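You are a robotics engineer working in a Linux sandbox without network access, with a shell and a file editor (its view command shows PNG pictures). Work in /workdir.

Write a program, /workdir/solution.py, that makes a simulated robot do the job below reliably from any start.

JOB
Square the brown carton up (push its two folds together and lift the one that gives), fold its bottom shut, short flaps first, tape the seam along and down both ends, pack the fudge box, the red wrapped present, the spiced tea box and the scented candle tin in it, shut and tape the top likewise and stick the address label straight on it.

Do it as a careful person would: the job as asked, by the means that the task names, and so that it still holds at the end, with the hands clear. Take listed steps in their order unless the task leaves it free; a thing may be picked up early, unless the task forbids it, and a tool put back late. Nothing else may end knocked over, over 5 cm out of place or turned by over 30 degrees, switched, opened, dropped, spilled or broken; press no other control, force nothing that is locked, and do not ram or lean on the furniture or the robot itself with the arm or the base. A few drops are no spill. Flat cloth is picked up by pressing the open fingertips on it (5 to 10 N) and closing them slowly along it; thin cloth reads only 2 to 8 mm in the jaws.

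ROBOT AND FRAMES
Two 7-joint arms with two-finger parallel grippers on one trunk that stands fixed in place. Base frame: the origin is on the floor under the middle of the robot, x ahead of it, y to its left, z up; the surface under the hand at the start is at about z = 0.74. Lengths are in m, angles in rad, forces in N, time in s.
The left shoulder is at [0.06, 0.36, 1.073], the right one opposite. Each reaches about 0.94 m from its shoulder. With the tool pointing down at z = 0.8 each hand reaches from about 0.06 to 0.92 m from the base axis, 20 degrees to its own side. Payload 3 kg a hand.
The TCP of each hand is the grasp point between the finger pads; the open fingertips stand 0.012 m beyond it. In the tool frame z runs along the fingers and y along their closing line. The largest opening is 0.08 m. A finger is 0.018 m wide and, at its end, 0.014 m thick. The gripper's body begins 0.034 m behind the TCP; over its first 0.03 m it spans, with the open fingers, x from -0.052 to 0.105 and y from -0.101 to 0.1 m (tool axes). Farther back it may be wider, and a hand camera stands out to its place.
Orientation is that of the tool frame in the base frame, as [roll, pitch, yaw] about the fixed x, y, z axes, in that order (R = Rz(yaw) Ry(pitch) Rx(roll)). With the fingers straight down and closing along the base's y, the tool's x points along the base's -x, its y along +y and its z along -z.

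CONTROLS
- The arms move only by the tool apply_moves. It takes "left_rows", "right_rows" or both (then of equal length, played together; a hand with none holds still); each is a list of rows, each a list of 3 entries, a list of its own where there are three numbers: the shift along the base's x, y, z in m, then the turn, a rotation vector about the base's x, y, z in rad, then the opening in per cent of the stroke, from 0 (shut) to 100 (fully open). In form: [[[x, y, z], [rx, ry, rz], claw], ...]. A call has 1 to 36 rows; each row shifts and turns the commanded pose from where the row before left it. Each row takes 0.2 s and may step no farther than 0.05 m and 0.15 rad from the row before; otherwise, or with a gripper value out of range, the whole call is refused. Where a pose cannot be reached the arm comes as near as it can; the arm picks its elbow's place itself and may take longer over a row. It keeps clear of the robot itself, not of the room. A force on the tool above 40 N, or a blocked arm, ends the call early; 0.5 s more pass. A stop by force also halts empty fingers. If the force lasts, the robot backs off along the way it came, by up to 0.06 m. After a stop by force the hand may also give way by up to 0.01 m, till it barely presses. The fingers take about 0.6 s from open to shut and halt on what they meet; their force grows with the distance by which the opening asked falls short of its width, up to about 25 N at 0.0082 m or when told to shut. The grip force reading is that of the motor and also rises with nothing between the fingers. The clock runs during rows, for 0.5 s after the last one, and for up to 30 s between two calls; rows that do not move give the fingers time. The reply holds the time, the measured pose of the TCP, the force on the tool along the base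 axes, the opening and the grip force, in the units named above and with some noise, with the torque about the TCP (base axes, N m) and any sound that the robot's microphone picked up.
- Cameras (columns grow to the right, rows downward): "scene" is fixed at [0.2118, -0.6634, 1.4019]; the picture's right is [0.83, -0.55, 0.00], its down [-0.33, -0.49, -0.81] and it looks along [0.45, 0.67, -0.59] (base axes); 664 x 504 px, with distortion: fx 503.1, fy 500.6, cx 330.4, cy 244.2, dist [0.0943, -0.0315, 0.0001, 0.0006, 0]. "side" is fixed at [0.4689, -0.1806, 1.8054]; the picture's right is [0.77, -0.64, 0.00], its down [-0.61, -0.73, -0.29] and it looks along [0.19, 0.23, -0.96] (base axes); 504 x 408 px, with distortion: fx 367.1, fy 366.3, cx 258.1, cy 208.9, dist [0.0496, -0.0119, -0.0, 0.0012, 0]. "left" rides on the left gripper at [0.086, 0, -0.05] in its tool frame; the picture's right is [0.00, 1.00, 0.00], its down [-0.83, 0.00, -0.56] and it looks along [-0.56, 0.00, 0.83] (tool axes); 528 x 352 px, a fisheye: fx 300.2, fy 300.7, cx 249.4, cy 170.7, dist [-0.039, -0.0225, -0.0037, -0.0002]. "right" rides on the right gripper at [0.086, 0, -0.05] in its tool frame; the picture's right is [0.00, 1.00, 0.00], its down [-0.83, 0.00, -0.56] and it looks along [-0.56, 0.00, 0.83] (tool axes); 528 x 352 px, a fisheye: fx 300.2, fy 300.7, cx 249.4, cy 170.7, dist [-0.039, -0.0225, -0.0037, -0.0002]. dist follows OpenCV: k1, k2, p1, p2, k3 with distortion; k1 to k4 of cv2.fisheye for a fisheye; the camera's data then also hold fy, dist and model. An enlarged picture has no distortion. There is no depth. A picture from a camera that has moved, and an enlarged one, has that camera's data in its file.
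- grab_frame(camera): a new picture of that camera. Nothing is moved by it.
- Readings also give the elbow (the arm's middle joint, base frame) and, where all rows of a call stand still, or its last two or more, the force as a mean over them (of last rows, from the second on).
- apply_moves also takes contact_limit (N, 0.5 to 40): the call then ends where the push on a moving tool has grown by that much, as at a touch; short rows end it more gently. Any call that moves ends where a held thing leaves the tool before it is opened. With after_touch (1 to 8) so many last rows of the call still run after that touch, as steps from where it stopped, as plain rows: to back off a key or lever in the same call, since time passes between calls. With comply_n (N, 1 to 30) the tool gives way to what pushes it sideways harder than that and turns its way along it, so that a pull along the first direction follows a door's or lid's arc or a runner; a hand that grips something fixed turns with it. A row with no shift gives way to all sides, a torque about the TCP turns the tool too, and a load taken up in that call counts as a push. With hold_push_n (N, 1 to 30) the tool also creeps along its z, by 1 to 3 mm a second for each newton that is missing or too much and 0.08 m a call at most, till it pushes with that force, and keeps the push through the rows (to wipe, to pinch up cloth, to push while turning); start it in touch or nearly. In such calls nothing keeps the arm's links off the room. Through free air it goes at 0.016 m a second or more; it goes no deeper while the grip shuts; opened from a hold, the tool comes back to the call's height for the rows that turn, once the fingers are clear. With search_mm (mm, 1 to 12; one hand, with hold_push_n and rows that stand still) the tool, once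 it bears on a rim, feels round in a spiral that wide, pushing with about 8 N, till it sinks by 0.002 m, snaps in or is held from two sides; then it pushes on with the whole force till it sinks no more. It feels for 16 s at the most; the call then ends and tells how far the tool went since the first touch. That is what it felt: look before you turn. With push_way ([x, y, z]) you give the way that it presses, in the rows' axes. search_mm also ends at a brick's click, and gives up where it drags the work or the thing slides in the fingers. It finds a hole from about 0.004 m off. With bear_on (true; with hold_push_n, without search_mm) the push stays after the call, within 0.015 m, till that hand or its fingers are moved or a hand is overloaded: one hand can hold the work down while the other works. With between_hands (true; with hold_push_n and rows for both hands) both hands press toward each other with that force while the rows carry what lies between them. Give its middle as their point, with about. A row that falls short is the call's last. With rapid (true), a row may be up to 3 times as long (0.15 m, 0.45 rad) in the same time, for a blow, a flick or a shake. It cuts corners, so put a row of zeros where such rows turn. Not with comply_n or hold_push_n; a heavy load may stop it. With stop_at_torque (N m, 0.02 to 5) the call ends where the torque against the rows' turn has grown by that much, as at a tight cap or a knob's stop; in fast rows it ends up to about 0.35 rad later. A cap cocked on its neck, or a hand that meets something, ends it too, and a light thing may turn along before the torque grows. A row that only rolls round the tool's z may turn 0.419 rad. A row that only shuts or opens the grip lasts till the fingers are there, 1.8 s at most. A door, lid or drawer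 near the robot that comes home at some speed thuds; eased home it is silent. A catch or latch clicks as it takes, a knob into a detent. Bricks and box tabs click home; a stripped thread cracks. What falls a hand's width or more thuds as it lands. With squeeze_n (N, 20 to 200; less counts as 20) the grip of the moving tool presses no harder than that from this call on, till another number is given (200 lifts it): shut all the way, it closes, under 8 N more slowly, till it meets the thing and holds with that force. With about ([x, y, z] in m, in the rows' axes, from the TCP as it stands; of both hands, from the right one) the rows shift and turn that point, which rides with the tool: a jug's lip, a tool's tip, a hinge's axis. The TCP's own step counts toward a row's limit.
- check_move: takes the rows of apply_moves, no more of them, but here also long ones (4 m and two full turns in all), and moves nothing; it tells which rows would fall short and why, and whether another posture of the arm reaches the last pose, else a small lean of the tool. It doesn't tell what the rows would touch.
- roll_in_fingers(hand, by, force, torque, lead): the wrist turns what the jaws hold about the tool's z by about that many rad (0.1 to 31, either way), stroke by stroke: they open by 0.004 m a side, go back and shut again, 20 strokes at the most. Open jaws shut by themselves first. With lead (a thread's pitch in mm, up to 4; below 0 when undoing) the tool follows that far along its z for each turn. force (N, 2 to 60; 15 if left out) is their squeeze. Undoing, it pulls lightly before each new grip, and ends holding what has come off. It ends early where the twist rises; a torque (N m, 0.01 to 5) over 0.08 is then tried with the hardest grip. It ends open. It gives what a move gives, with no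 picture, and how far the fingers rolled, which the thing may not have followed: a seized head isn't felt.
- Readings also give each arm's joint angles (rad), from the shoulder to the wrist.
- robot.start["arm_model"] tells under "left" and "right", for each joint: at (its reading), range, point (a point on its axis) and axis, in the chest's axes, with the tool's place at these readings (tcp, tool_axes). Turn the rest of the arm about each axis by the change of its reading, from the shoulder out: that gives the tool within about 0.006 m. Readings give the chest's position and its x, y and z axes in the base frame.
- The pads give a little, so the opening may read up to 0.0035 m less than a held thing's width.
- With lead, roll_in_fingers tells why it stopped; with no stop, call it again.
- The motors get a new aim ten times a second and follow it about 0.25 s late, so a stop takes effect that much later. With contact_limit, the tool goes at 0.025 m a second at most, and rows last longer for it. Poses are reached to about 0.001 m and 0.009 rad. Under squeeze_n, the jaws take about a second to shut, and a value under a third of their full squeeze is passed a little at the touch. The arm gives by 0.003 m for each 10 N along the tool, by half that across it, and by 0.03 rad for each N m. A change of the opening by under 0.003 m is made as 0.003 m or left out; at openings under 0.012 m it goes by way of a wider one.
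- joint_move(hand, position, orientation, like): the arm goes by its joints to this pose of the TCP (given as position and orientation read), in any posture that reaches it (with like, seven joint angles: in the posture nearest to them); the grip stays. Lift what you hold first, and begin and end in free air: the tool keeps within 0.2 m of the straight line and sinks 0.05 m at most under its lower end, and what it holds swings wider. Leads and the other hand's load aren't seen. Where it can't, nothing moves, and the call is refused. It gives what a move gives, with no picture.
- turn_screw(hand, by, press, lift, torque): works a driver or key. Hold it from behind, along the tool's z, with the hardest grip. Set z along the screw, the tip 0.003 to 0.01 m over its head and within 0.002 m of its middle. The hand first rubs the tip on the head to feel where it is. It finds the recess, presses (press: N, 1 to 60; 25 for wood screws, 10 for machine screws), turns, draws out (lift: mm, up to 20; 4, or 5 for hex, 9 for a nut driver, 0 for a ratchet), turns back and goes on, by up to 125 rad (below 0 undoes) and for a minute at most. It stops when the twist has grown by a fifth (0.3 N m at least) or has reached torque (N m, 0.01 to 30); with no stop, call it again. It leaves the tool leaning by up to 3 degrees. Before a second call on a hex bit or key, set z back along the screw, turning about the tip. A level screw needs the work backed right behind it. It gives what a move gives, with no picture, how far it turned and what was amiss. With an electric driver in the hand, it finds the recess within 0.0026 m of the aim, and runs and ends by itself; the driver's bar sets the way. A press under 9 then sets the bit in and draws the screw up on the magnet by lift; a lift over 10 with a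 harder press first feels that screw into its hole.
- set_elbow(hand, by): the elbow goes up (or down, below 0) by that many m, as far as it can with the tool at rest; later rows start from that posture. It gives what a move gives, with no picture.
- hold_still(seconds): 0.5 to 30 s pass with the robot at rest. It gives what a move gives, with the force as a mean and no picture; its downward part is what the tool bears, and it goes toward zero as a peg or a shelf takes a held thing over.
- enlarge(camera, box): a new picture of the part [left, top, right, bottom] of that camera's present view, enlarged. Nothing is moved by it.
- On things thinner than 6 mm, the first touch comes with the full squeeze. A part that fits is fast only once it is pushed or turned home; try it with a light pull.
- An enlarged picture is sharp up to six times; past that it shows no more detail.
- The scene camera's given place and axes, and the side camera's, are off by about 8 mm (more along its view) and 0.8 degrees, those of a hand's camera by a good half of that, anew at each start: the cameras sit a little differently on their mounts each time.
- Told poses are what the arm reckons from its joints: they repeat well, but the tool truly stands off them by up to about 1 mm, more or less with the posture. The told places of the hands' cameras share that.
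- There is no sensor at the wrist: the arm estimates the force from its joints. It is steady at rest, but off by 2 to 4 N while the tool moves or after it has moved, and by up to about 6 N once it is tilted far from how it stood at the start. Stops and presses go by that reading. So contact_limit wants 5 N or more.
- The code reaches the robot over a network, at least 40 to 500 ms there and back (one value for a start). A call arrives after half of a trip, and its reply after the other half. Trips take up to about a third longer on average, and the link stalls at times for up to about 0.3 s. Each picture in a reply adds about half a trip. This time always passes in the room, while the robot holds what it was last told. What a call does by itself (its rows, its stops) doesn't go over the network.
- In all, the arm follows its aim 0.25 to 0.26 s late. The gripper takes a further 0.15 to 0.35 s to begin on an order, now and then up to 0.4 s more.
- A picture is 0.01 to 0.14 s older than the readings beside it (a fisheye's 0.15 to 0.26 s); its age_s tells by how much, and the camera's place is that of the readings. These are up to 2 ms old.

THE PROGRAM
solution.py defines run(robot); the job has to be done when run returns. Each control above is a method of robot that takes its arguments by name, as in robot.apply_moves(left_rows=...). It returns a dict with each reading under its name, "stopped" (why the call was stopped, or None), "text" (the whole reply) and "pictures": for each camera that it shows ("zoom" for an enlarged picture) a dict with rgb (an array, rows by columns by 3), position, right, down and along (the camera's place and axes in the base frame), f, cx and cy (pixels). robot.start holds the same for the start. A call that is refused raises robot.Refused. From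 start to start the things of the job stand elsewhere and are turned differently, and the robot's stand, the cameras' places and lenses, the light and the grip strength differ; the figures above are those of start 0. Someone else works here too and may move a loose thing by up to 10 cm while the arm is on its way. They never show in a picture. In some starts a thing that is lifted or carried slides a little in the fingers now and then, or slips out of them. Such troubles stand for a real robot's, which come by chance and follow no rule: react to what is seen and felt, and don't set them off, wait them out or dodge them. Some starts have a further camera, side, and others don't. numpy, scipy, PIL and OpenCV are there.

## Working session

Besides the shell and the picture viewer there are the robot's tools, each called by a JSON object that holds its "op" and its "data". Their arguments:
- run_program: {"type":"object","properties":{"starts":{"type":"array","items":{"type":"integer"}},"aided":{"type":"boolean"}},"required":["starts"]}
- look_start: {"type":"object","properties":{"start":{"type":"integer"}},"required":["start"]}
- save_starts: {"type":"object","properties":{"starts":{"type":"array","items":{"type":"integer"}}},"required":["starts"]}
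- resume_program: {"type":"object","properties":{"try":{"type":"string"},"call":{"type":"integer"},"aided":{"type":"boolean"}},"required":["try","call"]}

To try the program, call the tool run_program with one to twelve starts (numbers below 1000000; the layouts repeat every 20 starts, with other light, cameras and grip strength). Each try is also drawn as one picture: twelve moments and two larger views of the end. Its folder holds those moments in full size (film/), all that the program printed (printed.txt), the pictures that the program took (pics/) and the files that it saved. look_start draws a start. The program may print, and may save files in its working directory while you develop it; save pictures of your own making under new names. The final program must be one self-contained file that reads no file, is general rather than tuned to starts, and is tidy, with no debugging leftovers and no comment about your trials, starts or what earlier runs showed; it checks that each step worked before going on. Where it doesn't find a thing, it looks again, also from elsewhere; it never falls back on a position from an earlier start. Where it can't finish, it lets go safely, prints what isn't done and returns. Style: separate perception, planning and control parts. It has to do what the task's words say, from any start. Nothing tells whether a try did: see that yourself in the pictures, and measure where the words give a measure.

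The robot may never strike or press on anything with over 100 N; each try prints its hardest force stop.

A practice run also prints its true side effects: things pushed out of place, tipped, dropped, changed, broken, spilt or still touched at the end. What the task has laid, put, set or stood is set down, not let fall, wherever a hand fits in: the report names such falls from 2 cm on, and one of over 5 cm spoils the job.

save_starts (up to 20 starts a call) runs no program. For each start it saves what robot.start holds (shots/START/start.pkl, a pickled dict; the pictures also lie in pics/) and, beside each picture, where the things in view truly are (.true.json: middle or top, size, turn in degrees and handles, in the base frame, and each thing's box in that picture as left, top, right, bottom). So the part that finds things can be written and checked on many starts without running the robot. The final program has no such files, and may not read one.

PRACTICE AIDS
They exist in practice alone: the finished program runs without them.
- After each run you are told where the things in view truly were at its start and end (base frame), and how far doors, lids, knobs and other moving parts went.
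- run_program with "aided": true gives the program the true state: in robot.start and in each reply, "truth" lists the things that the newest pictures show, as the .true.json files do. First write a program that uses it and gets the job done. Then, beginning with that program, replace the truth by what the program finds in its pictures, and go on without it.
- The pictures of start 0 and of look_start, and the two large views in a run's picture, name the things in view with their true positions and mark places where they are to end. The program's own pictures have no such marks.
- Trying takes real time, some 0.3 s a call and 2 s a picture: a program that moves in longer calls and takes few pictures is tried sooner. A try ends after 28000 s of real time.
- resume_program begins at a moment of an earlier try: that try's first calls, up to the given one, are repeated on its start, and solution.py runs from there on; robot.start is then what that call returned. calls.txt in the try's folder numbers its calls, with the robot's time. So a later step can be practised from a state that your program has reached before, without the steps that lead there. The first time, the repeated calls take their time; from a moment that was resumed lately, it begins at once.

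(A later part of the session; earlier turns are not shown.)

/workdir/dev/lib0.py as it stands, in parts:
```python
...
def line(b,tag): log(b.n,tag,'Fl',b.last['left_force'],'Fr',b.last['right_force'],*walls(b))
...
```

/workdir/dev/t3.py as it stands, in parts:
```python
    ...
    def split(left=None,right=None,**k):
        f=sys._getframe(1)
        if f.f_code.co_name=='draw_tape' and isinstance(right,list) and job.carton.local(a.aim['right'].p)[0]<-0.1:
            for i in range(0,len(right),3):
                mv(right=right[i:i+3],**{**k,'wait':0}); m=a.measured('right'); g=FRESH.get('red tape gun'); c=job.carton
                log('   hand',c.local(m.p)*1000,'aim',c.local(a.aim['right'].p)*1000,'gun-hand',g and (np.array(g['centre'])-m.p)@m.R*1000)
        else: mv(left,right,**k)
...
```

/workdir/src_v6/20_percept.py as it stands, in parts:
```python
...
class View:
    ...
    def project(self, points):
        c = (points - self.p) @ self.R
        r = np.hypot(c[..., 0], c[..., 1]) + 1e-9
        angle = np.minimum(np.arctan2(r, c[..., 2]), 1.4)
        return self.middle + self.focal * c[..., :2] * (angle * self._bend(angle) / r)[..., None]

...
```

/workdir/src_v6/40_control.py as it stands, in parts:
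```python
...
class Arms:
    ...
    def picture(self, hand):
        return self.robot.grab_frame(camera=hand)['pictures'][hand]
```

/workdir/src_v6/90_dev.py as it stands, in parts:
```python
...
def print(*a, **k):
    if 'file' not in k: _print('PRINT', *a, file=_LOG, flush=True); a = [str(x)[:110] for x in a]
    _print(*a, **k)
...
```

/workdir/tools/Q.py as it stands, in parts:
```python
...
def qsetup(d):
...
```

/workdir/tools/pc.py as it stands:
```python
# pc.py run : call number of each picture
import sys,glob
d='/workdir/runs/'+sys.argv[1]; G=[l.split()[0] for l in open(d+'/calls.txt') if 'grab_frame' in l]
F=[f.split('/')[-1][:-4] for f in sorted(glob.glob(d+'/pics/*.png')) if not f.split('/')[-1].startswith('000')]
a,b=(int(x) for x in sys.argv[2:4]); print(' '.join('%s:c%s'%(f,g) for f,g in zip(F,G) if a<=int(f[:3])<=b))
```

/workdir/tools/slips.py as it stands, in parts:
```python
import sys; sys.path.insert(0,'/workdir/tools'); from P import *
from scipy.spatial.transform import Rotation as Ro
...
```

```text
truly, parts that move: brown carton back bottom flap turns from 90 (shut) to 0 (open) degrees: 0 at the start, -62.6 to 90.3 on the way, 90 at the end; brown carton right bottom flap turns from 90 (shut) to 0 (open) degrees: -0 at the start, -0 to 124 on the way, 89.7 at the end; brown carton back wall turns from 90 (shut) to 0 (open) degrees: 178 at the start, 45.3 to 178 on the way, 92.4 at the end; brown carton right wall turns from 90 (shut) to 0 (open) degrees: 2 at the start, 2 to 134.7 on the way, 87.6 at the end; brown carton front bottom flap turns from 90 (shut) to 0 (open) degrees: 0 at the start, -78.9 to 90.3 on the way, 90 at the end; brown carton left bottom flap turns from 90 (shut) to 0 (open) degrees: 0 at the start, 0 to 123.3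 on the way, 89.7 at the end; brown carton left wall turns from 90 (shut) to 0 (open) degrees: 2 at the start, 2 to 134.7 on the way, 87.6 at the end; brown carton back top flap turns from 90 (shut) to 0 (open) degrees: 0 at the start, -62.5 to 90.3 on the way, 90.2 at the end
The carton is packed, taped and labelled.

start 120: the program ran to its end; ended at 953 s after 378 calls; force stops 0; side effects: tee basket was pushed out of place; picture: runs/122_start120/film.png
truly, at the start (base frame, m): brown carton middle [0.653, -0.055, 0.742], turned -70.0 degrees; fudge box middle [0.62, 0.207, 0.761], turned -6.0 degrees; brown carton inside top [0.611, -0.07, 0.818], turned -70.0 degrees; red wrapped present middle [0.528, 0.307, 0.763], turned -4.0 degrees; spiced tea box middle [0.628, 0.299, 0.765], turned -1.0 degrees; scented candle tin middle [0.522, 0.213, 0.764], turned -94.0 degrees; address label middle [0.736, 0.219, 0.815], turned -101.0 degrees; brown carton left bottom flap middle [0.561, -0.052, 0.748], turned to 0.0 degrees (shut 90.0, open 0.0); brown carton front bottom flap middle [0.57, -0.086, 0.742], turned to 0.0 degrees (shut 90.0, open 0.0); plywood mat middle [0.575, 0.256, 0.743], turned -94.0 degrees; brown carton back bottom flap middle [0.622, -0.226, 0.751], turned to 0.0 degrees (shut 90.0, open 0.0); brown carton left wall middle [0.641, -0.022, 0.748], turned to 2.0 degrees (shut 90.0, open 0.0); brown carton right bottom flap middle [0.638, -0.258, 0.744], turned to -0.0 degrees (shut 90.0, open 0.0); brown carton back wall middle [0.705, -0.195, 0.751], turned to 178.0 degrees (shut 90.0, open 0.0); label feeder middle [0.761, 0.214, 0.777], turned -101.0 degrees; brown carton left top flap middle [0.72, 0.008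, 0.748], turned to 0.0 degrees (shut 90.0, open 0.0)
truly, at the end (base frame, m): brown carton middle [0.604, -0.007, 0.792], turned -11.0 degrees; fudge box middle [0.656, -0.098, 0.762], turned -102.0 degrees; brown carton inside top [0.59, -0.083, 0.748], turned -11.0 degrees; red wrapped present middle [0.527, -0.074, 0.764], turned -99.0 degrees; spiced tea box middle [0.588, -0.106, 0.762], turned -101.0 degrees; scented candle tin middle [0.601, -0.041, 0.762], turned 158.0 degrees; address label middle [0.598, -0.047, 0.845], turned -101.0 degrees; plywood mat middle [0.575, 0.256, 0.743], turned -94.0 degrees; red tape gun middle [0.66, -0.397, 0.769], turned 15.0 degrees; brown carton back top flap middle [0.588, -0.122, 0.843], turned to 90.2 degrees (shut 90.0, open 0.0); brown carton back wall middle [0.581, -0.159, 0.792], turned to 92.5 degrees (shut 90.0, open 0.0); sponge middle [0.28, 0.588, 0.876]; brown carton left top flap middle [0.521, -0.068, 0.839], turned to 90.0 degrees (shut 90.0, open 0.0); label feeder middle [0.761, 0.214, 0.777], turned -101.0 degrees; brown carton right top flap middle [0.665, -0.099, 0.839], turned to 90.0 degrees (shut 90.0, open 0.0); brown carton front top flap middle [0.597, -0.045, 0.843], turned to 90.3 degrees (shut 90.0, open 0.0)
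truly, parts that move: brown carton left bottom flap turns from 90 (shut) to 0 (open) degrees: 0 at the start, 0 to 123.9 on the way, 89.7 at the end; brown carton front bottom flap turns from 90 (shut) to 0 (open) degrees: 0 at the start, -78 to 90.3 on the way, 90 at the end; brown carton back bottom flap turns from 90 (shut) to 0 (open) degrees: 0 at the start, -63 to 90.3 on the way, 90 at the end; brown carton left wall turns from 90 (shut) to 0 (open) degrees: 2 at the start, 2 to 135 on the way, 87.5 at the end; brown carton right bottom flap turns from 90 (shut) to 0 (open) degrees: -0 at the start, -0 to 123.3 on the way, 89.7 at the end; brown carton back wall turns from 90 (shut) to 0 (open) degrees: 178 at the start, 45 to 178 on the way, 92.5 at the end; brown carton left top flap turns from 90 (shut) to 0 (open) degrees: 0 at the start, -66.7 to 125.1 on the way, 90 at the end; brown carton front top flap turns from 90 (shut) to 0 (open) degrees: 0 at the start, -79 to 90.3 on the way, 90.3 at the end
Trouble: stopped in row 18 (right hand): the held thing left the tool; the commanded pose is now the measured one
Trouble: stopped in row 5 (left hand): the held thing left the tool; the commanded pose is now the measured one
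Fault: the scented candle tin is not in the carton
Trouble: stopped in row 18 (right hand): the held thing left the tool; the commanded pose is now the measured one
The carton is packed, taped and labelled.

start 121: the program ran to its end; ended at 783 s after 355 calls; force stops 0; side effects: none; picture: runs/122_start121/film.png
truly, at the start (base frame, m): brown carton middle [0.631, -0.094, 0.742], turned -76.0 degrees; fudge box middle [0.65, 0.204, 0.761], turned 5.0 degrees; brown carton inside top [0.588, -0.104, 0.818], turned -76.0 degrees; red wrapped present middle [0.54, 0.284, 0.763], turned 7.0 degrees; spiced tea box middle [0.64, 0.296, 0.765], turned 10.0 degrees; scented candle tin middle [0.552, 0.191, 0.764], turned -83.0 degrees; address label middle [0.764, 0.203, 0.815], turned -104.0 degrees; plywood mat middle [0.596, 0.243, 0.743], turned -83.0 degrees; brown carton back bottom flap middle [0.581, -0.261, 0.751], turned to 0.0 degrees (shut 90.0, open 0.0); brown carton back wall middle [0.667, -0.239, 0.751], turned to 178.0 degrees (shut 90.0, open 0.0); brown carton front bottom flap middle [0.545, -0.115, 0.742], turned to 0.0 degrees (shut 90.0, open 0.0); brown carton left bottom flap middle [0.54, -0.08, 0.748], turned to 0.0 degrees (shut 90.0, open 0.0); brown carton right bottom flap middle [0.593, -0.294, 0.744], turned to -0.0 degrees (shut 90.0, open 0.0); brown carton left wall middle [0.623, -0.06, 0.748], turned to 2.0 degrees (shut 90.0, open 0.0); brown carton back top flap middle [0.753, -0.218, 0.751], turned to 0.0 degrees (shut 90.0, open 0.0); brown carton front top flap middle [0.718, -0.073, 0.742], turned to 0.0 degrees (shut 90.0, open 0.0)
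truly, at the end (base frame, m): brown carton middle [0.603, 0.002, 0.792], turned -9.0 degrees; fudge box middle [0.667, -0.052, 0.762], turned -100.0 degrees; brown carton inside top [0.591, -0.073, 0.748], turned -9.0 degrees; red wrapped present middle [0.529, -0.064, 0.764], turned -97.0 degrees; spiced tea box middle [0.589, -0.096, 0.762], turned -100.0 degrees; scented candle tin middle [0.601, -0.032, 0.762], turned 178.0 degrees; address label middle [0.601, -0.039, 0.845], turned -100.0 degrees; red tape gun middle [0.652, -0.421, 0.769], turned 10.0 degrees; plywood mat middle [0.596, 0.243, 0.743], turned -83.0 degrees; brown carton back top flap middle [0.591, -0.113, 0.843], turned to 90.2 degrees (shut 90.0, open 0.0); brown carton back wall middle [0.585, -0.15, 0.792], turned to 92.5 degrees (shut 90.0, open 0.0); sponge middle [0.28, 0.588, 0.876]; brown carton left top flap middle [0.522, -0.06, 0.839], turned to 90.0 degrees (shut 90.0, open 0.0); brown carton right top flap middle [0.667, -0.087, 0.839], turned to 90.0 degrees (shut 90.0, open 0.0); brown carton front top flap middle [0.597, -0.035, 0.843], turned to 90.3 degrees (shut 90.0, open 0.0); label feeder middle [0.789, 0.197, 0.777], turned -104.0 degrees
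truly, parts that move: brown carton back bottom flap turns from 90 (shut) to 0 (open) degrees: 0 at the start, -62.8 to 90.3 on the way, 90 at the end; brown carton back wall turns from 90 (shut) to 0 (open) degrees: 178 at the start, 45.5 to 178 on the way, 92.5 at the end; brown carton front bottom flap turns from 90 (shut) to 0 (open) degrees: 0 at the start, -78.9 to 90.3 on the way, 90 at the end; brown carton left bottom flap turns from 90 (shut) to 0 (open) degrees: 0 at the start, 0 to 123.3 on the way, 89.7 at the end; brown carton right bottom flap turns from 90 (shut) to 0 (open) degrees: -0 at the start, -0 to 121.6 on the way, 89.7 at the end; brown carton left wall turns from 90 (shut) to 0 (open) degrees: 2 at the start, 2 to 134.5 on the way, 87.5 at the end; brown carton back top flap turns from 90 (shut) to 0 (open) degrees: 0 at the start, -62.3 to 90.3 on the way, 90.2 at the end; brown carton front top flap turns from 90 (shut) to 0 (open) degrees: 0 at the start, -83.7 to 90.3 on the way, 90.3 at the end
Trouble: the carton has slid out of reach
Fault: the flaps did not stay shut
The carton is packed, taped and labelled.

start 122: the program ran to its end; ended at 712 s after 317 calls; force stops 0; side effects: none; picture: runs/122_start122/film.png
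truly, at the start (base frame, m): brown carton middle [0.658, -0.061, 0.742], turned -83.0 degrees; fudge box middle [0.624, 0.208, 0.761], turned -3.0 degrees; brown carton inside top [0.614, -0.066, 0.818], turned -83.0 degrees; red wrapped present middle [0.529, 0.304, 0.763], turned -1.0 degrees; spiced tea box middle [0.629, 0.3, 0.765], turned 2.0 degrees; scented candle tin middle [0.526, 0.21, 0.764], turned -91.0 degrees; address label middle [0.76, 0.195, 0.815], turned -74.0 degrees; brown carton back bottom flap middle [0.587, -0.22, 0.751], turned to 0.0 degrees (shut 90.0, open 0.0); brown carton right bottom flap middle [0.595, -0.255, 0.744], turned to -0.0 degrees (shut 90.0, open 0.0); brown carton front bottom flap middle [0.57, -0.071, 0.742], turned to 0.0 degrees (shut 90.0, open 0.0); plywood mat middle [0.578, 0.255, 0.743], turned -91.0 degrees; brown carton left bottom flap middle [0.57, -0.036, 0.748], turned to 0.0 degrees (shut 90.0, open 0.0); brown carton back wall middle [0.675, -0.21, 0.751], turned to 178.0 degrees (shut 90.0, open 0.0); brown carton right wall middle [0.68, -0.245, 0.744], turned to 2.0 degrees (shut 90.0, open 0.0); brown carton left wall middle [0.654, -0.026, 0.748], turned to 2.0 degrees (shut 90.0, open 0.0); label feeder middle [0.785, 0.202, 0.777], turned -74.0 degrees
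truly, at the end (base frame, m): brown carton middle [0.607, -0.007, 0.792], turned -10.0 degrees; fudge box middle [0.661, -0.096, 0.762], turned -100.0 degrees; brown carton inside top [0.593, -0.083, 0.748], turned -10.0 degrees; red wrapped present middle [0.531, -0.072, 0.764], turned -100.0 degrees; spiced tea box middle [0.592, -0.104, 0.762], turned -100.0 degrees; scented candle tin middle [0.605, -0.04, 0.762], turned 169.0 degrees; address label middle [0.601, -0.047, 0.845], turned -100.0 degrees; plywood mat middle [0.578, 0.255, 0.743], turned -91.0 degrees; red tape gun middle [0.655, -0.399, 0.769], turned 9.0 degrees; brown carton back top flap middle [0.591, -0.122, 0.843], turned to 90.2 degrees (shut 90.0, open 0.0); brown carton back wall middle [0.584, -0.159, 0.792], turned to 91.8 degrees (shut 90.0, open 0.0); sponge middle [0.28, 0.588, 0.876]; brown carton left top flap middle [0.523, -0.069, 0.839], turned to 90.0 degrees (shut 90.0, open 0.0); brown carton right top flap middle [0.668, -0.097, 0.839], turned to 90.0 degrees (shut 90.0, open 0.0); label feeder middle [0.785, 0.202, 0.777], turned -74.0 degrees; brown carton front top flap middle [0.6, -0.045, 0.843], turned to 90.3 degrees (shut 90.0, open 0.0)
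truly, parts that move: brown carton back bottom flap turns from 90 (shut) to 0 (open) degrees: 0 at the start, -63.1 to 90.3 on the way, 90 at the end; brown carton right bottom flap turns from 90 (shut) to 0 (open) degrees: -0 at the start, -0 to 123.9 on the way, 89.7 at the end; brown carton front bottom flap turns from 90 (shut) to 0 (open) degrees: 0 at the start, -79.6 to 90.3 on the way, 90 at the end; brown carton left bottom flap turns from 90 (shut) to 0 (open) degrees: 0 at the start, 0 to 125 on the way, 89.7 at the end; brown carton back wall turns from 90 (shut) to 0 (open) degrees: 178 at the start, 45.4 to 178 on the way, 91.8 at the end; brown carton right wall turns from 90 (shut) to 0 (open) degrees: 2 at the start, 2 to 134.6 on the way, 88.2 at the end; brown carton left wall turns from 90 (shut) to 0 (open) degrees: 2 at the start, 2 to 134.6 on the way, 88.2 at the end; brown carton right top flap turns from 90 (shut) to 0 (open) degrees: -0 at the start, -65.3 to 122.9 on the way, 90 at the end
The carton is packed, taped and labelled.

start 123: the program ran to its end; ended at 813 s after 354 calls; force stops 0; side effects: none; picture: runs/122_start123/film.png
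truly, at the start (base frame, m): brown carton middle [0.643, -0.071, 0.742], turned -95.0 degrees; fudge box middle [0.635, 0.199, 0.761], turned -9.0 degrees; brown carton inside top [0.599, -0.067, 0.818], turned -95.0 degrees; red wrapped present middle [0.549, 0.305, 0.763], turned -7.0 degrees; spiced tea box middle [0.648, 0.29, 0.765], turned -4.0 degrees; scented candle tin middle [0.538, 0.212, 0.764], turned -97.0 degrees; address label middle [0.771, 0.196, 0.815], turned -85.0 degrees; brown carton back wall middle [0.63, -0.22, 0.751], turned to 178.0 degrees (shut 90.0, open 0.0); brown carton back top flap middle [0.719, -0.228, 0.751], turned to 0.0 degrees (shut 90.0, open 0.0); brown carton front top flap middle [0.732, -0.078, 0.742], turned to 0.0 degrees (shut 90.0, open 0.0); brown carton left top flap middle [0.731, -0.043, 0.748], turned to 0.0 degrees (shut 90.0, open 0.0); brown carton left wall middle [0.646, -0.036, 0.748], turned to 2.0 degrees (shut 90.0, open 0.0); brown carton right wall middle [0.627, -0.255, 0.744], turned to 2.0 degrees (shut 90.0, open 0.0); plywood mat middle [0.593, 0.251, 0.743], turned -97.0 degrees; brown carton back bottom flap middle [0.542, -0.212, 0.751], turned to 0.0 degrees (shut 90.0, open 0.0); brown carton front bottom flap middle [0.555, -0.063, 0.742], turned to 0.0 degrees (shut 90.0, open 0.0)
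truly, at the end (base frame, m): brown carton middle [0.601, -0.008, 0.792], turned -11.0 degrees; fudge box middle [0.654, -0.1, 0.762], turned -101.0 degrees; brown carton inside top [0.586, -0.083, 0.748], turned -11.0 degrees; red wrapped present middle [0.524, -0.072, 0.764], turned -100.0 degrees; spiced tea box middle [0.584, -0.105, 0.762], turned -101.0 degrees; scented candle tin middle [0.596, -0.041, 0.762], turned 161.0 degrees; address label middle [0.594, -0.05, 0.845], turned -101.0 degrees; red tape gun middle [0.649, -0.415, 0.769], turned 10.0 degrees; plywood mat middle [0.593, 0.251, 0.743], turned -97.0 degrees; brown carton back top flap middle [0.584, -0.122, 0.843], turned to 90.2 degrees (shut 90.0, open 0.0); brown carton back wall middle [0.576, -0.16, 0.792], turned to 91.8 degrees (shut 90.0, open 0.0); sponge middle [0.28, 0.588, 0.876]; brown carton left top flap middle [0.517, -0.069, 0.839], turned to 90.0 degrees (shut 90.0, open 0.0); brown carton right top flap middle [0.661, -0.099, 0.839], turned to 90.0 degrees (shut 90.0, open 0.0); brown carton front top flap middle [0.594, -0.045, 0.843], turned to 90.3 degrees (shut 90.0, open 0.0); label feeder middle [0.796, 0.198, 0.777], turned -85.0 degrees
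truly, parts that move: brown carton back wall turns from 90 (shut) to 0 (open) degrees: 178 at the start, 45 to 178 on the way, 91.8 at the end; brown carton back top flap turns from 90 (shut) to 0 (open) degrees: 0 at the start, -63.1 to 90.3 on the way, 90.2 at the end; brown carton front top flap turns from 90 (shut) to 0 (open) degrees: 0 at the start, -78.8 to 90.3 on the way, 90.3 at the end; brown carton left top flap turns from 90 (shut) to 0 (open) degrees: 0 at the start, -65.9 to 123.8 on the way, 90 at the end; brown carton left wall turns from 90 (shut) to 0 (open) degrees: 2 at the start, 2 to 135 on the way, 88.2 at the end; brown carton right wall turns from 90 (shut) to 0 (open) degrees: 2 at the start, 2 to 135 on the way, 88.2 at the end; brown carton back bottom flap turns from 90 (shut) to 0 (open) degrees: 0 at the start, -62.1 to 90.3 on the way, 90 at the end; brown carton front bottom flap turns from 90 (shut) to 0 (open) degrees: 0 at the start, -77.9 to 90.3 on the way, 90 at the end
Trouble: stopped in row 6 (right hand): the held thing left the tool; the commanded pose is now the measured one
Fault: the flaps did not stay shut
The carton is packed, taped and labelled.

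start 124: the program ran to its end; ended at 896 s after 360 calls; force stops 0; side effects: none; picture: runs/122_start124/film.png
truly, at the start (base frame, m): brown carton middle [0.634, -0.049, 0.742], turned -101.0 degrees; fudge box middle [0.63, 0.202, 0.761], turned -14.0 degrees; brown carton inside top [0.59, -0.041, 0.818], turned -101.0 degrees; red wrapped present middle [0.553, 0.314, 0.763], turned -12.0 degrees; spiced tea box middle [0.651, 0.292, 0.765], turned -9.0 degrees; scented candle tin middle [0.534, 0.222, 0.764], turned -102.0 degrees; address label middle [0.763, 0.218, 0.815], turned -95.0 degrees; plywood mat middle [0.592, 0.257, 0.743], turned -102.0 degrees; brown carton back wall middle [0.604, -0.196, 0.751], turned to 178.0 degrees (shut 90.0, open 0.0); brown carton back top flap middle [0.691, -0.214, 0.751], turned to 0.0 degrees (shut 90.0, open 0.0); brown carton right wall middle [0.597, -0.231, 0.744], turned to 2.0 degrees (shut 90.0, open 0.0); brown carton back bottom flap middle [0.517, -0.179, 0.751], turned to 0.0 degrees (shut 90.0, open 0.0); brown carton right top flap middle [0.681, -0.247, 0.744], turned to -0.0 degrees (shut 90.0, open 0.0); brown carton right bottom flap middle [0.514, -0.214, 0.744], turned to -0.0 degrees (shut 90.0, open 0.0); brown carton left wall middle [0.641, -0.015, 0.748], turned to 2.0 degrees (shut 90.0, open 0.0); brown carton front top flap middle [0.721, -0.067, 0.742], turned to 0.0 degrees (shut 90.0, open 0.0)
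truly, at the end (base frame, m): brown carton middle [0.605, -0.01, 0.792], turned -10.0 degrees; fudge box middle [0.659, -0.099, 0.762], turned -100.0 degrees; brown carton inside top [0.592, -0.086, 0.748], turned -10.0 degrees; red wrapped present middle [0.529, -0.078, 0.764], turned -98.0 degrees; spiced tea box middle [0.59, -0.108, 0.762], turned -100.0 degrees; scented candle tin middle [0.602, -0.042, 0.762], turned 158.0 degrees; address label middle [0.601, -0.052, 0.845], turned -100.0 degrees; plywood mat middle [0.592, 0.257, 0.743], turned -102.0 degrees; red tape gun middle [0.654, -0.409, 0.769], turned 9.0 degrees; brown carton back top flap middle [0.587, -0.125, 0.843], turned to 90.2 degrees (shut 90.0, open 0.0); brown carton back wall middle [0.581, -0.162, 0.792], turned to 90.8 degrees (shut 90.0, open 0.0); sponge middle [0.28, 0.588, 0.876]; brown carton left top flap middle [0.521, -0.073, 0.839], turned to 90.0 degrees (shut 90.0, open 0.0); brown carton right top flap middle [0.666, -0.099, 0.839], turned to 90.0 degrees (shut 90.0, open 0.0); label feeder middle [0.789, 0.216, 0.777], turned -95.0 degrees; brown carton front top flap middle [0.599, -0.048, 0.843], turned to 90.3 degrees (shut 90.0, open 0.0)
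truly, parts that move: brown carton back wall turns from 90 (shut) to 0 (open) degrees: 178 at the start, 45 to 178 on the way, 90.8 at the end; brown carton back top flap turns from 90 (shut) to 0 (open) degrees: 0 at the start, -62.4 to 90.3 on the way, 90.2 at the end; brown carton right wall turns from 90 (shut) to 0 (open) degrees: 2 at the start, 2 to 135 on the way, 89.2 at the end; brown carton back bottom flap turns from 90 (shut) to 0 (open) degrees: 0 at the start, -62.1 to 90.3 on the way, 90 at the end; brown carton right top flap turns from 90 (shut) to 0 (open) degrees: -0 at the start, -66 to 124 on the way, 90 at the end; brown carton right bottom flap turns from 90 (shut) to 0 (open) degrees: -0 at the start, -0 to 124.4 on the way, 89.7 at the end; brown carton left wall turns from 90 (shut) to 0 (open) degrees: 2 at the start, 2 to 135 on the way, 89.2 at the end; brown carton front top flap turns from 90 (shut) to 0 (open) degrees: 0 at the start, -79.2 to 90.3 on the way, 90.3 at the end
Trouble: stopped in row 5 (right hand): the held thing left the tool; the commanded pose is now the measured one
Fault: the flaps did not stay shut
The carton is packed, taped and labelled.

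start 125: the program ran to its end; ended at 805 s after 364 calls; force stops 0; side effects: none; picture: runs/122_start125/film.png
truly, at the start (base frame, m): brown carton middle [0.651, -0.068, 0.742], turned -91.0 degrees; fudge box middle [0.633, 0.206, 0.761], turned 1.0 degrees; brown carton inside top [0.606, -0.067, 0.818], turned -91.0 degrees; red wrapped present middle [0.53, 0.295, 0.763], turned 3.0 degrees; spiced tea box middle [0.63, 0.298, 0.765], turned 6.0 degrees; scented candle tin middle [0.535, 0.201, 0.764], turned -87.0 degrees; address label middle [0.74, 0.208, 0.815], turned -93.0 degrees; brown carton back bottom flap middle [0.56, -0.216, 0.751], turned to 0.0 degrees (shut 90.0, open 0.0); brown carton back wall middle [0.649, -0.218, 0.751], turned to 178.0 degrees (shut 90.0, open 0.0); brown carton right bottom flap middle [0.563, -0.251, 0.744], turned to -0.0 degrees (shut 90.0, open 0.0); brown carton right wall middle [0.648, -0.253, 0.744], turned to 2.0 degrees (shut 90.0, open 0.0); plywood mat middle [0.582, 0.249, 0.743], turned -87.0 degrees; brown carton back top flap middle [0.737, -0.219, 0.751], turned to 0.0 degrees (shut 90.0, open 0.0); red tape gun middle [0.653, -0.401, 0.769], turned 10.0 degrees; brown carton front bottom flap middle [0.562, -0.066, 0.742], turned to 0.0 degrees (shut 90.0, open 0.0); brown carton left bottom flap middle [0.566, -0.031, 0.748], turned to 0.0 degrees (shut 90.0, open 0.0)
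truly, at the end (base frame, m): brown carton middle [0.604, -0.017, 0.792], turned -11.0 degrees; fudge box middle [0.659, -0.099, 0.762], turned -105.0 degrees; brown carton inside top [0.589, -0.092, 0.748], turned -11.0 degrees; red wrapped present middle [0.528, -0.082, 0.764], turned -101.0 degrees; spiced tea box middle [0.587, -0.117, 0.762], turned -102.0 degrees; scented candle tin middle [0.601, -0.05, 0.762], turned 172.0 degrees; address label middle [0.595, -0.059, 0.845], turned -102.0 degrees; plywood mat middle [0.582, 0.249, 0.743], turned -87.0 degrees; red tape gun middle [0.652, -0.402, 0.769], turned 10.0 degrees; brown carton back top flap middle [0.586, -0.131, 0.843], turned to 90.2 degrees (shut 90.0, open 0.0); brown carton back wall middle [0.578, -0.168, 0.792], turned to 91.8 degrees (shut 90.0, open 0.0); sponge middle [0.28, 0.588, 0.876]; brown carton left top flap middle [0.519, -0.077, 0.839], turned to 90.0 degrees (shut 90.0, open 0.0); brown carton right top flap middle [0.663, -0.108, 0.839], turned to 90.0 degrees (shut 90.0, open 0.0); label feeder middle [0.765, 0.206, 0.777], turned -93.0 degrees; brown carton front top flap middle [0.596, -0.054, 0.843], turned to 90.3 degrees (shut 90.0, open 0.0)
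truly, parts that move: brown carton back bottom flap turns from 90 (shut) to 0 (open) degrees: 0 at the start, -62.5 to 90.3 on the way, 90 at the end; brown carton back wall turns from 90 (shut) to 0 (open) degrees: 178 at the start, 45 to 178 on the way, 91.8 at the end; brown carton right bottom flap turns from 90 (shut) to 0 (open) degrees: -0 at the start, -0 to 121.9 on the way, 89.7 at the end; brown carton right wall turns from 90 (shut) to 0 (open) degrees: 2 at the start, 2 to 135 on the way, 88.2 at the end; brown carton back top flap turns from 90 (shut) to 0 (open) degrees: 0 at the start, -63.4 to 90.3 on the way, 90.2 at the end; brown carton front bottom flap turns from 90 (shut) to 0 (open) degrees: 0 at the start, -79 to 90.3 on the way, 90 at the end; brown carton left bottom flap turns from 90 (shut) to 0 (open) degrees: 0 at the start, 0 to 124.8 on the way, 89.7 at the end; brown carton left wall turns from 90 (shut) to 0 (open) degrees: 2 at the start, 2 to 135 on the way, 88.2 at the end
Trouble: stopped in row 6 (right hand): the held thing left the tool; the commanded pose is now the measured one
Fault: the flaps did not stay shut
The carton is packed, taped and labelled.
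```

```bash
cd /workdir && cmp solution.py old/final_122.py && echo same
```

```text
same
```

View /workdir/runs/122_start114/film.png

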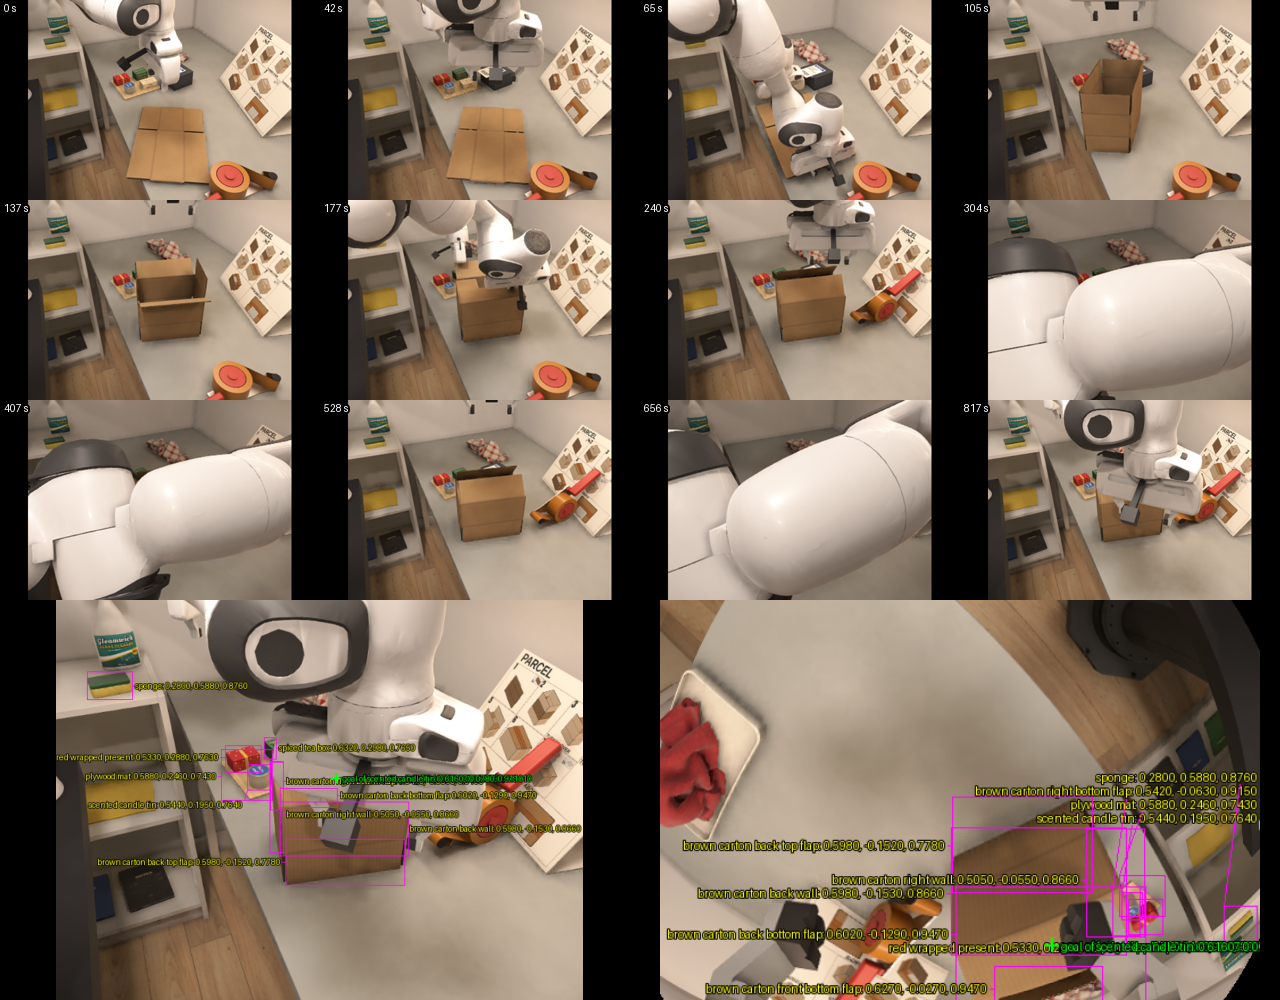

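View /workdir/runs/122_start120/film.png

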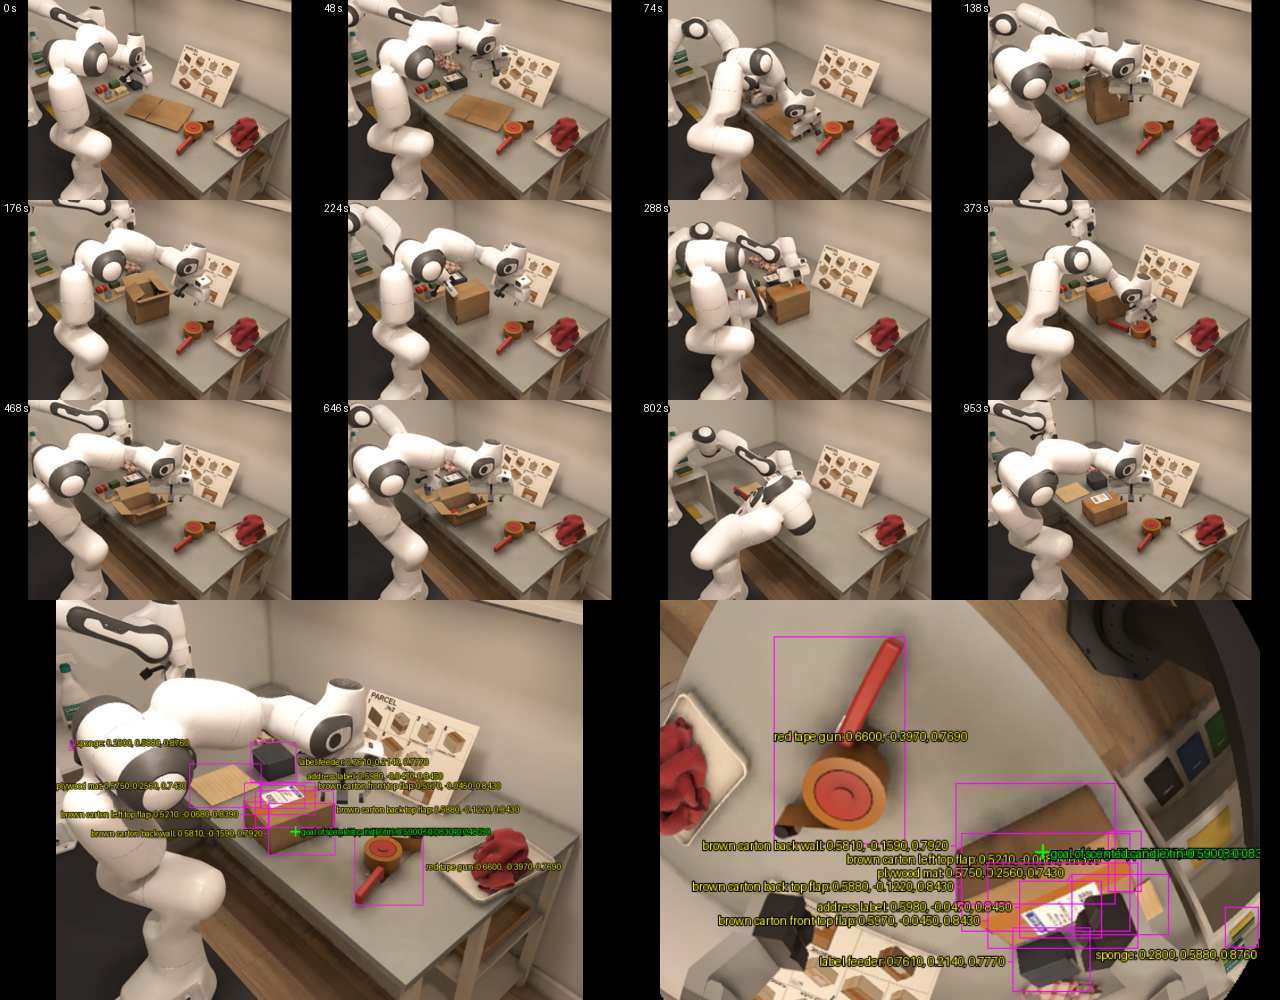

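```bash
cd /workdir && ls runs/122_start120/film && python3 - <<'EOF'
import cv2,glob,numpy as np
F=sorted(glob.glob('/workdir/runs/122_start120/film/*.png'))
a,b=cv2.imread(F[0]),cv2.imread(F[-1]); print(a.shape)
d=cv2.absdiff(cv2.GaussianBlur(a,(0,0),1),cv2.GaussianBlur(b,(0,0),1))
cv2.imwrite('/tmp/d120.png',np.hstack([a,b,np.clip(d*4.0,0,255).astype(np.uint8)]))
EOF
python3 tools/pc.py 122_start120 120 215
```

```text
00_0s.png
01_48s.png
02_74s.png
03_138s.png
04_176s.png
05_224s.png
06_288s.png
07_373s.png
08_468s.png
09_646s.png
10_802s.png
11_953s.png
(400, 640, 3)
121_right:c98 147_left:c120 148_right:c121 150_left:c123 151_right:c124 155_right:c127 157_right:c129 159_right:c131 162_right:c133 164_right:c135 167_right:c138 178_right:c147 180_left:c149 181_right:c150 193_left:c161 194_right:c162 200_left:c167 201_right:c168 205_left:c172 206_right:c173 211_left:c177 213_left:c179
```

View /tmp/d120.png

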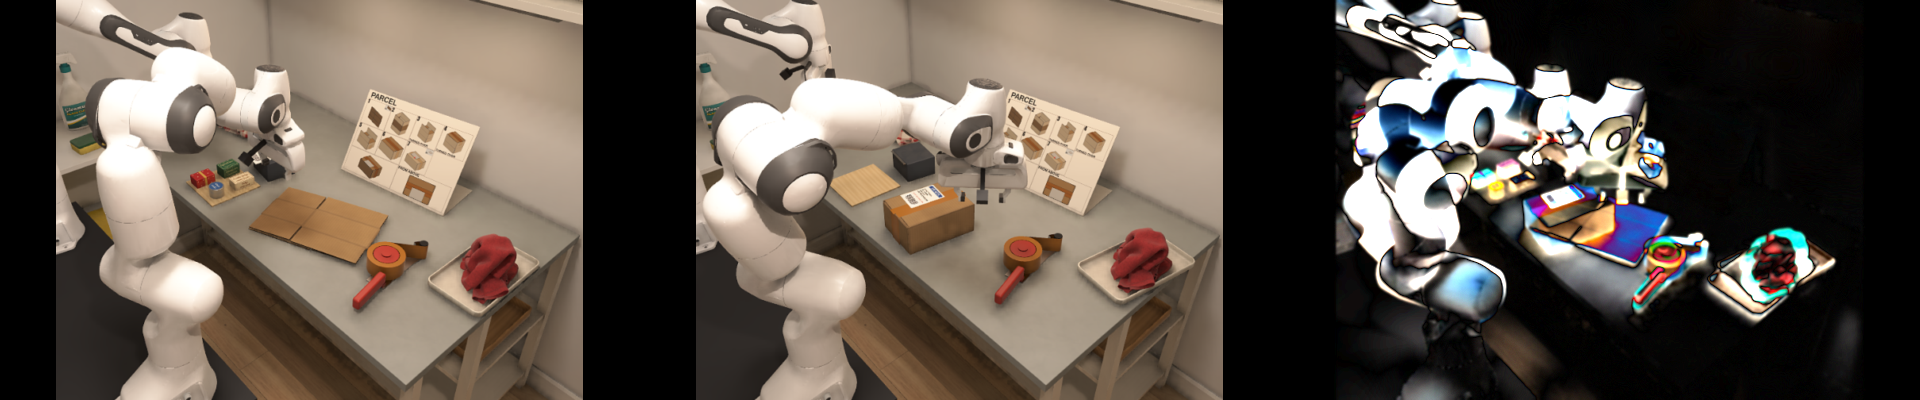

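```bash
cd /workdir && python3 - <<'EOF'
import cv2,glob,numpy as np
F=sorted(glob.glob('/workdir/runs/122_start120/film/*.png'))
T=[]
for f in F:
    im=cv2.imread(f)[170:340,280:590].copy(); cv2.putText(im,f.split('/')[-1],(3,13),0,0.45,(0,255,255),1); cv2.line(im,(148,0),(148,170),(0,255,0),1); T.append(im)
cv2.imwrite('/tmp/d120.png',np.vstack([np.hstack(T[i:i+4]) for i in (0,4,8)]))
EOF
python3 tools/pc.py 122_start120 330 430; P=runs/122_start120/pics; ls $P/*right.png | sed 's/.*\///' | tr '\n' ' ' | tail -c 400
```

```text
340_right:c298 342_right:c300 344_right:c302 351_right:c309 375_left:c331 376_right:c332 378_left:c334 379_right:c335 384_left:c340 387_left:c342 407_left:c361 408_right:c362 411_right:c365 413_right:c367 415_right:c369 417_right:c371 419_right:c373 421_right:c375
ght.png 162_right.png 164_right.png 167_right.png 178_right.png 181_right.png 194_right.png 201_right.png 206_right.png 229_right.png 248_right.png 266_right.png 281_right.png 311_right.png 320_right.png 322_right.png 340_right.png 342_right.png 344_right.png 351_right.png 376_right.png 379_right.png 408_right.png 411_right.png 413_right.png 415_right.png 417_right.png 419_right.png 421_right.png 
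```

View /tmp/d120.png

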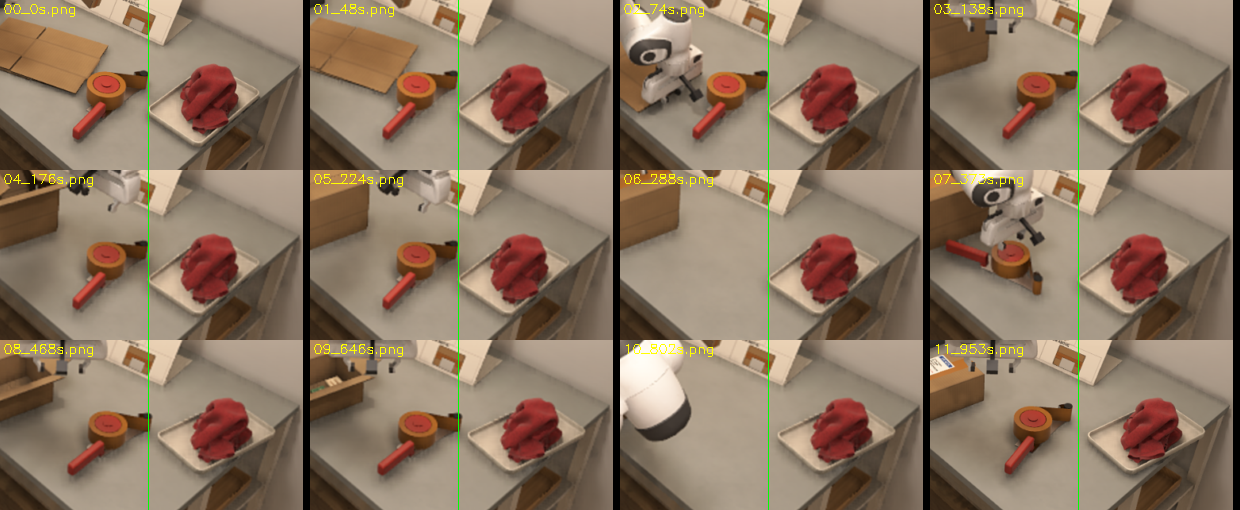

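```bash
cd /workdir && grep -l -i "basket" shots/*/*.json shots/*/*/*.json pics/*.json 2>/dev/null | head -3; cat > /tmp/top.py <<'EOF'
import sys; sys.path.insert(0,'/workdir/tools'); from Q import *
import cv2
def ortho(v,z=0.76):
    xs=np.arange(1.0,0.38,-0.002); ys=np.arange(0.05,-0.8,-0.002)
    Yg,Xg=np.meshgrid(ys,xs); P=np.stack([Xg,Yg,0*Xg+z],-1)
    px=v.project(P).astype(np.float32)
    im=cv2.remap(np.ascontiguousarray(v.picture['rgb'][...,::-1]),px[...,0],px[...,1],cv2.INTER_LINEAR)
    for x in np.arange(0.4,1.0,0.1):
        r=int((1-x)/0.002); cv2.line(im,(0,r),(500,r),(0,255,255),1); cv2.putText(im,'%.1f'%x,(0,r-2),0,0.35,(0,255,255))
    for y in np.arange(0,-0.8,-0.1):
        c=int((0.05-y)/0.002); cv2.line(im,(c,0),(c,500),(0,255,255),1); cv2.putText(im,'%.1f'%y,(c+2,10),0,0.35,(0,255,255))
    return im
T=[]
for a in sys.argv[1:]:
    d,n=a.split(':'); F,V=qsetup(d)
    v=V(F[int(n[1:])]) if n[0]=='i' else V(int(n))
    im=ortho(v); cv2.putText(im,a,(30,300),0,0.5,(0,0,255),1); T.append(im)
T+=[T[0]*0]*(-len(T)%4)
cv2.imwrite('/tmp/top.png',np.vstack([np.hstack(T[i:i+4]) for i in range(0,len(T),4)]))
EOF
python3 /tmp/top.py 122_start120:i5 122_start120:157 122_start120:167 122_start120:178 122_start114:i5 122_start115:i5 122_start116:i5 122_start117:i5 122_start118:i5 122_start119:i5 122_start121:i5 122_start123:i5
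```

```text
(no output)
```

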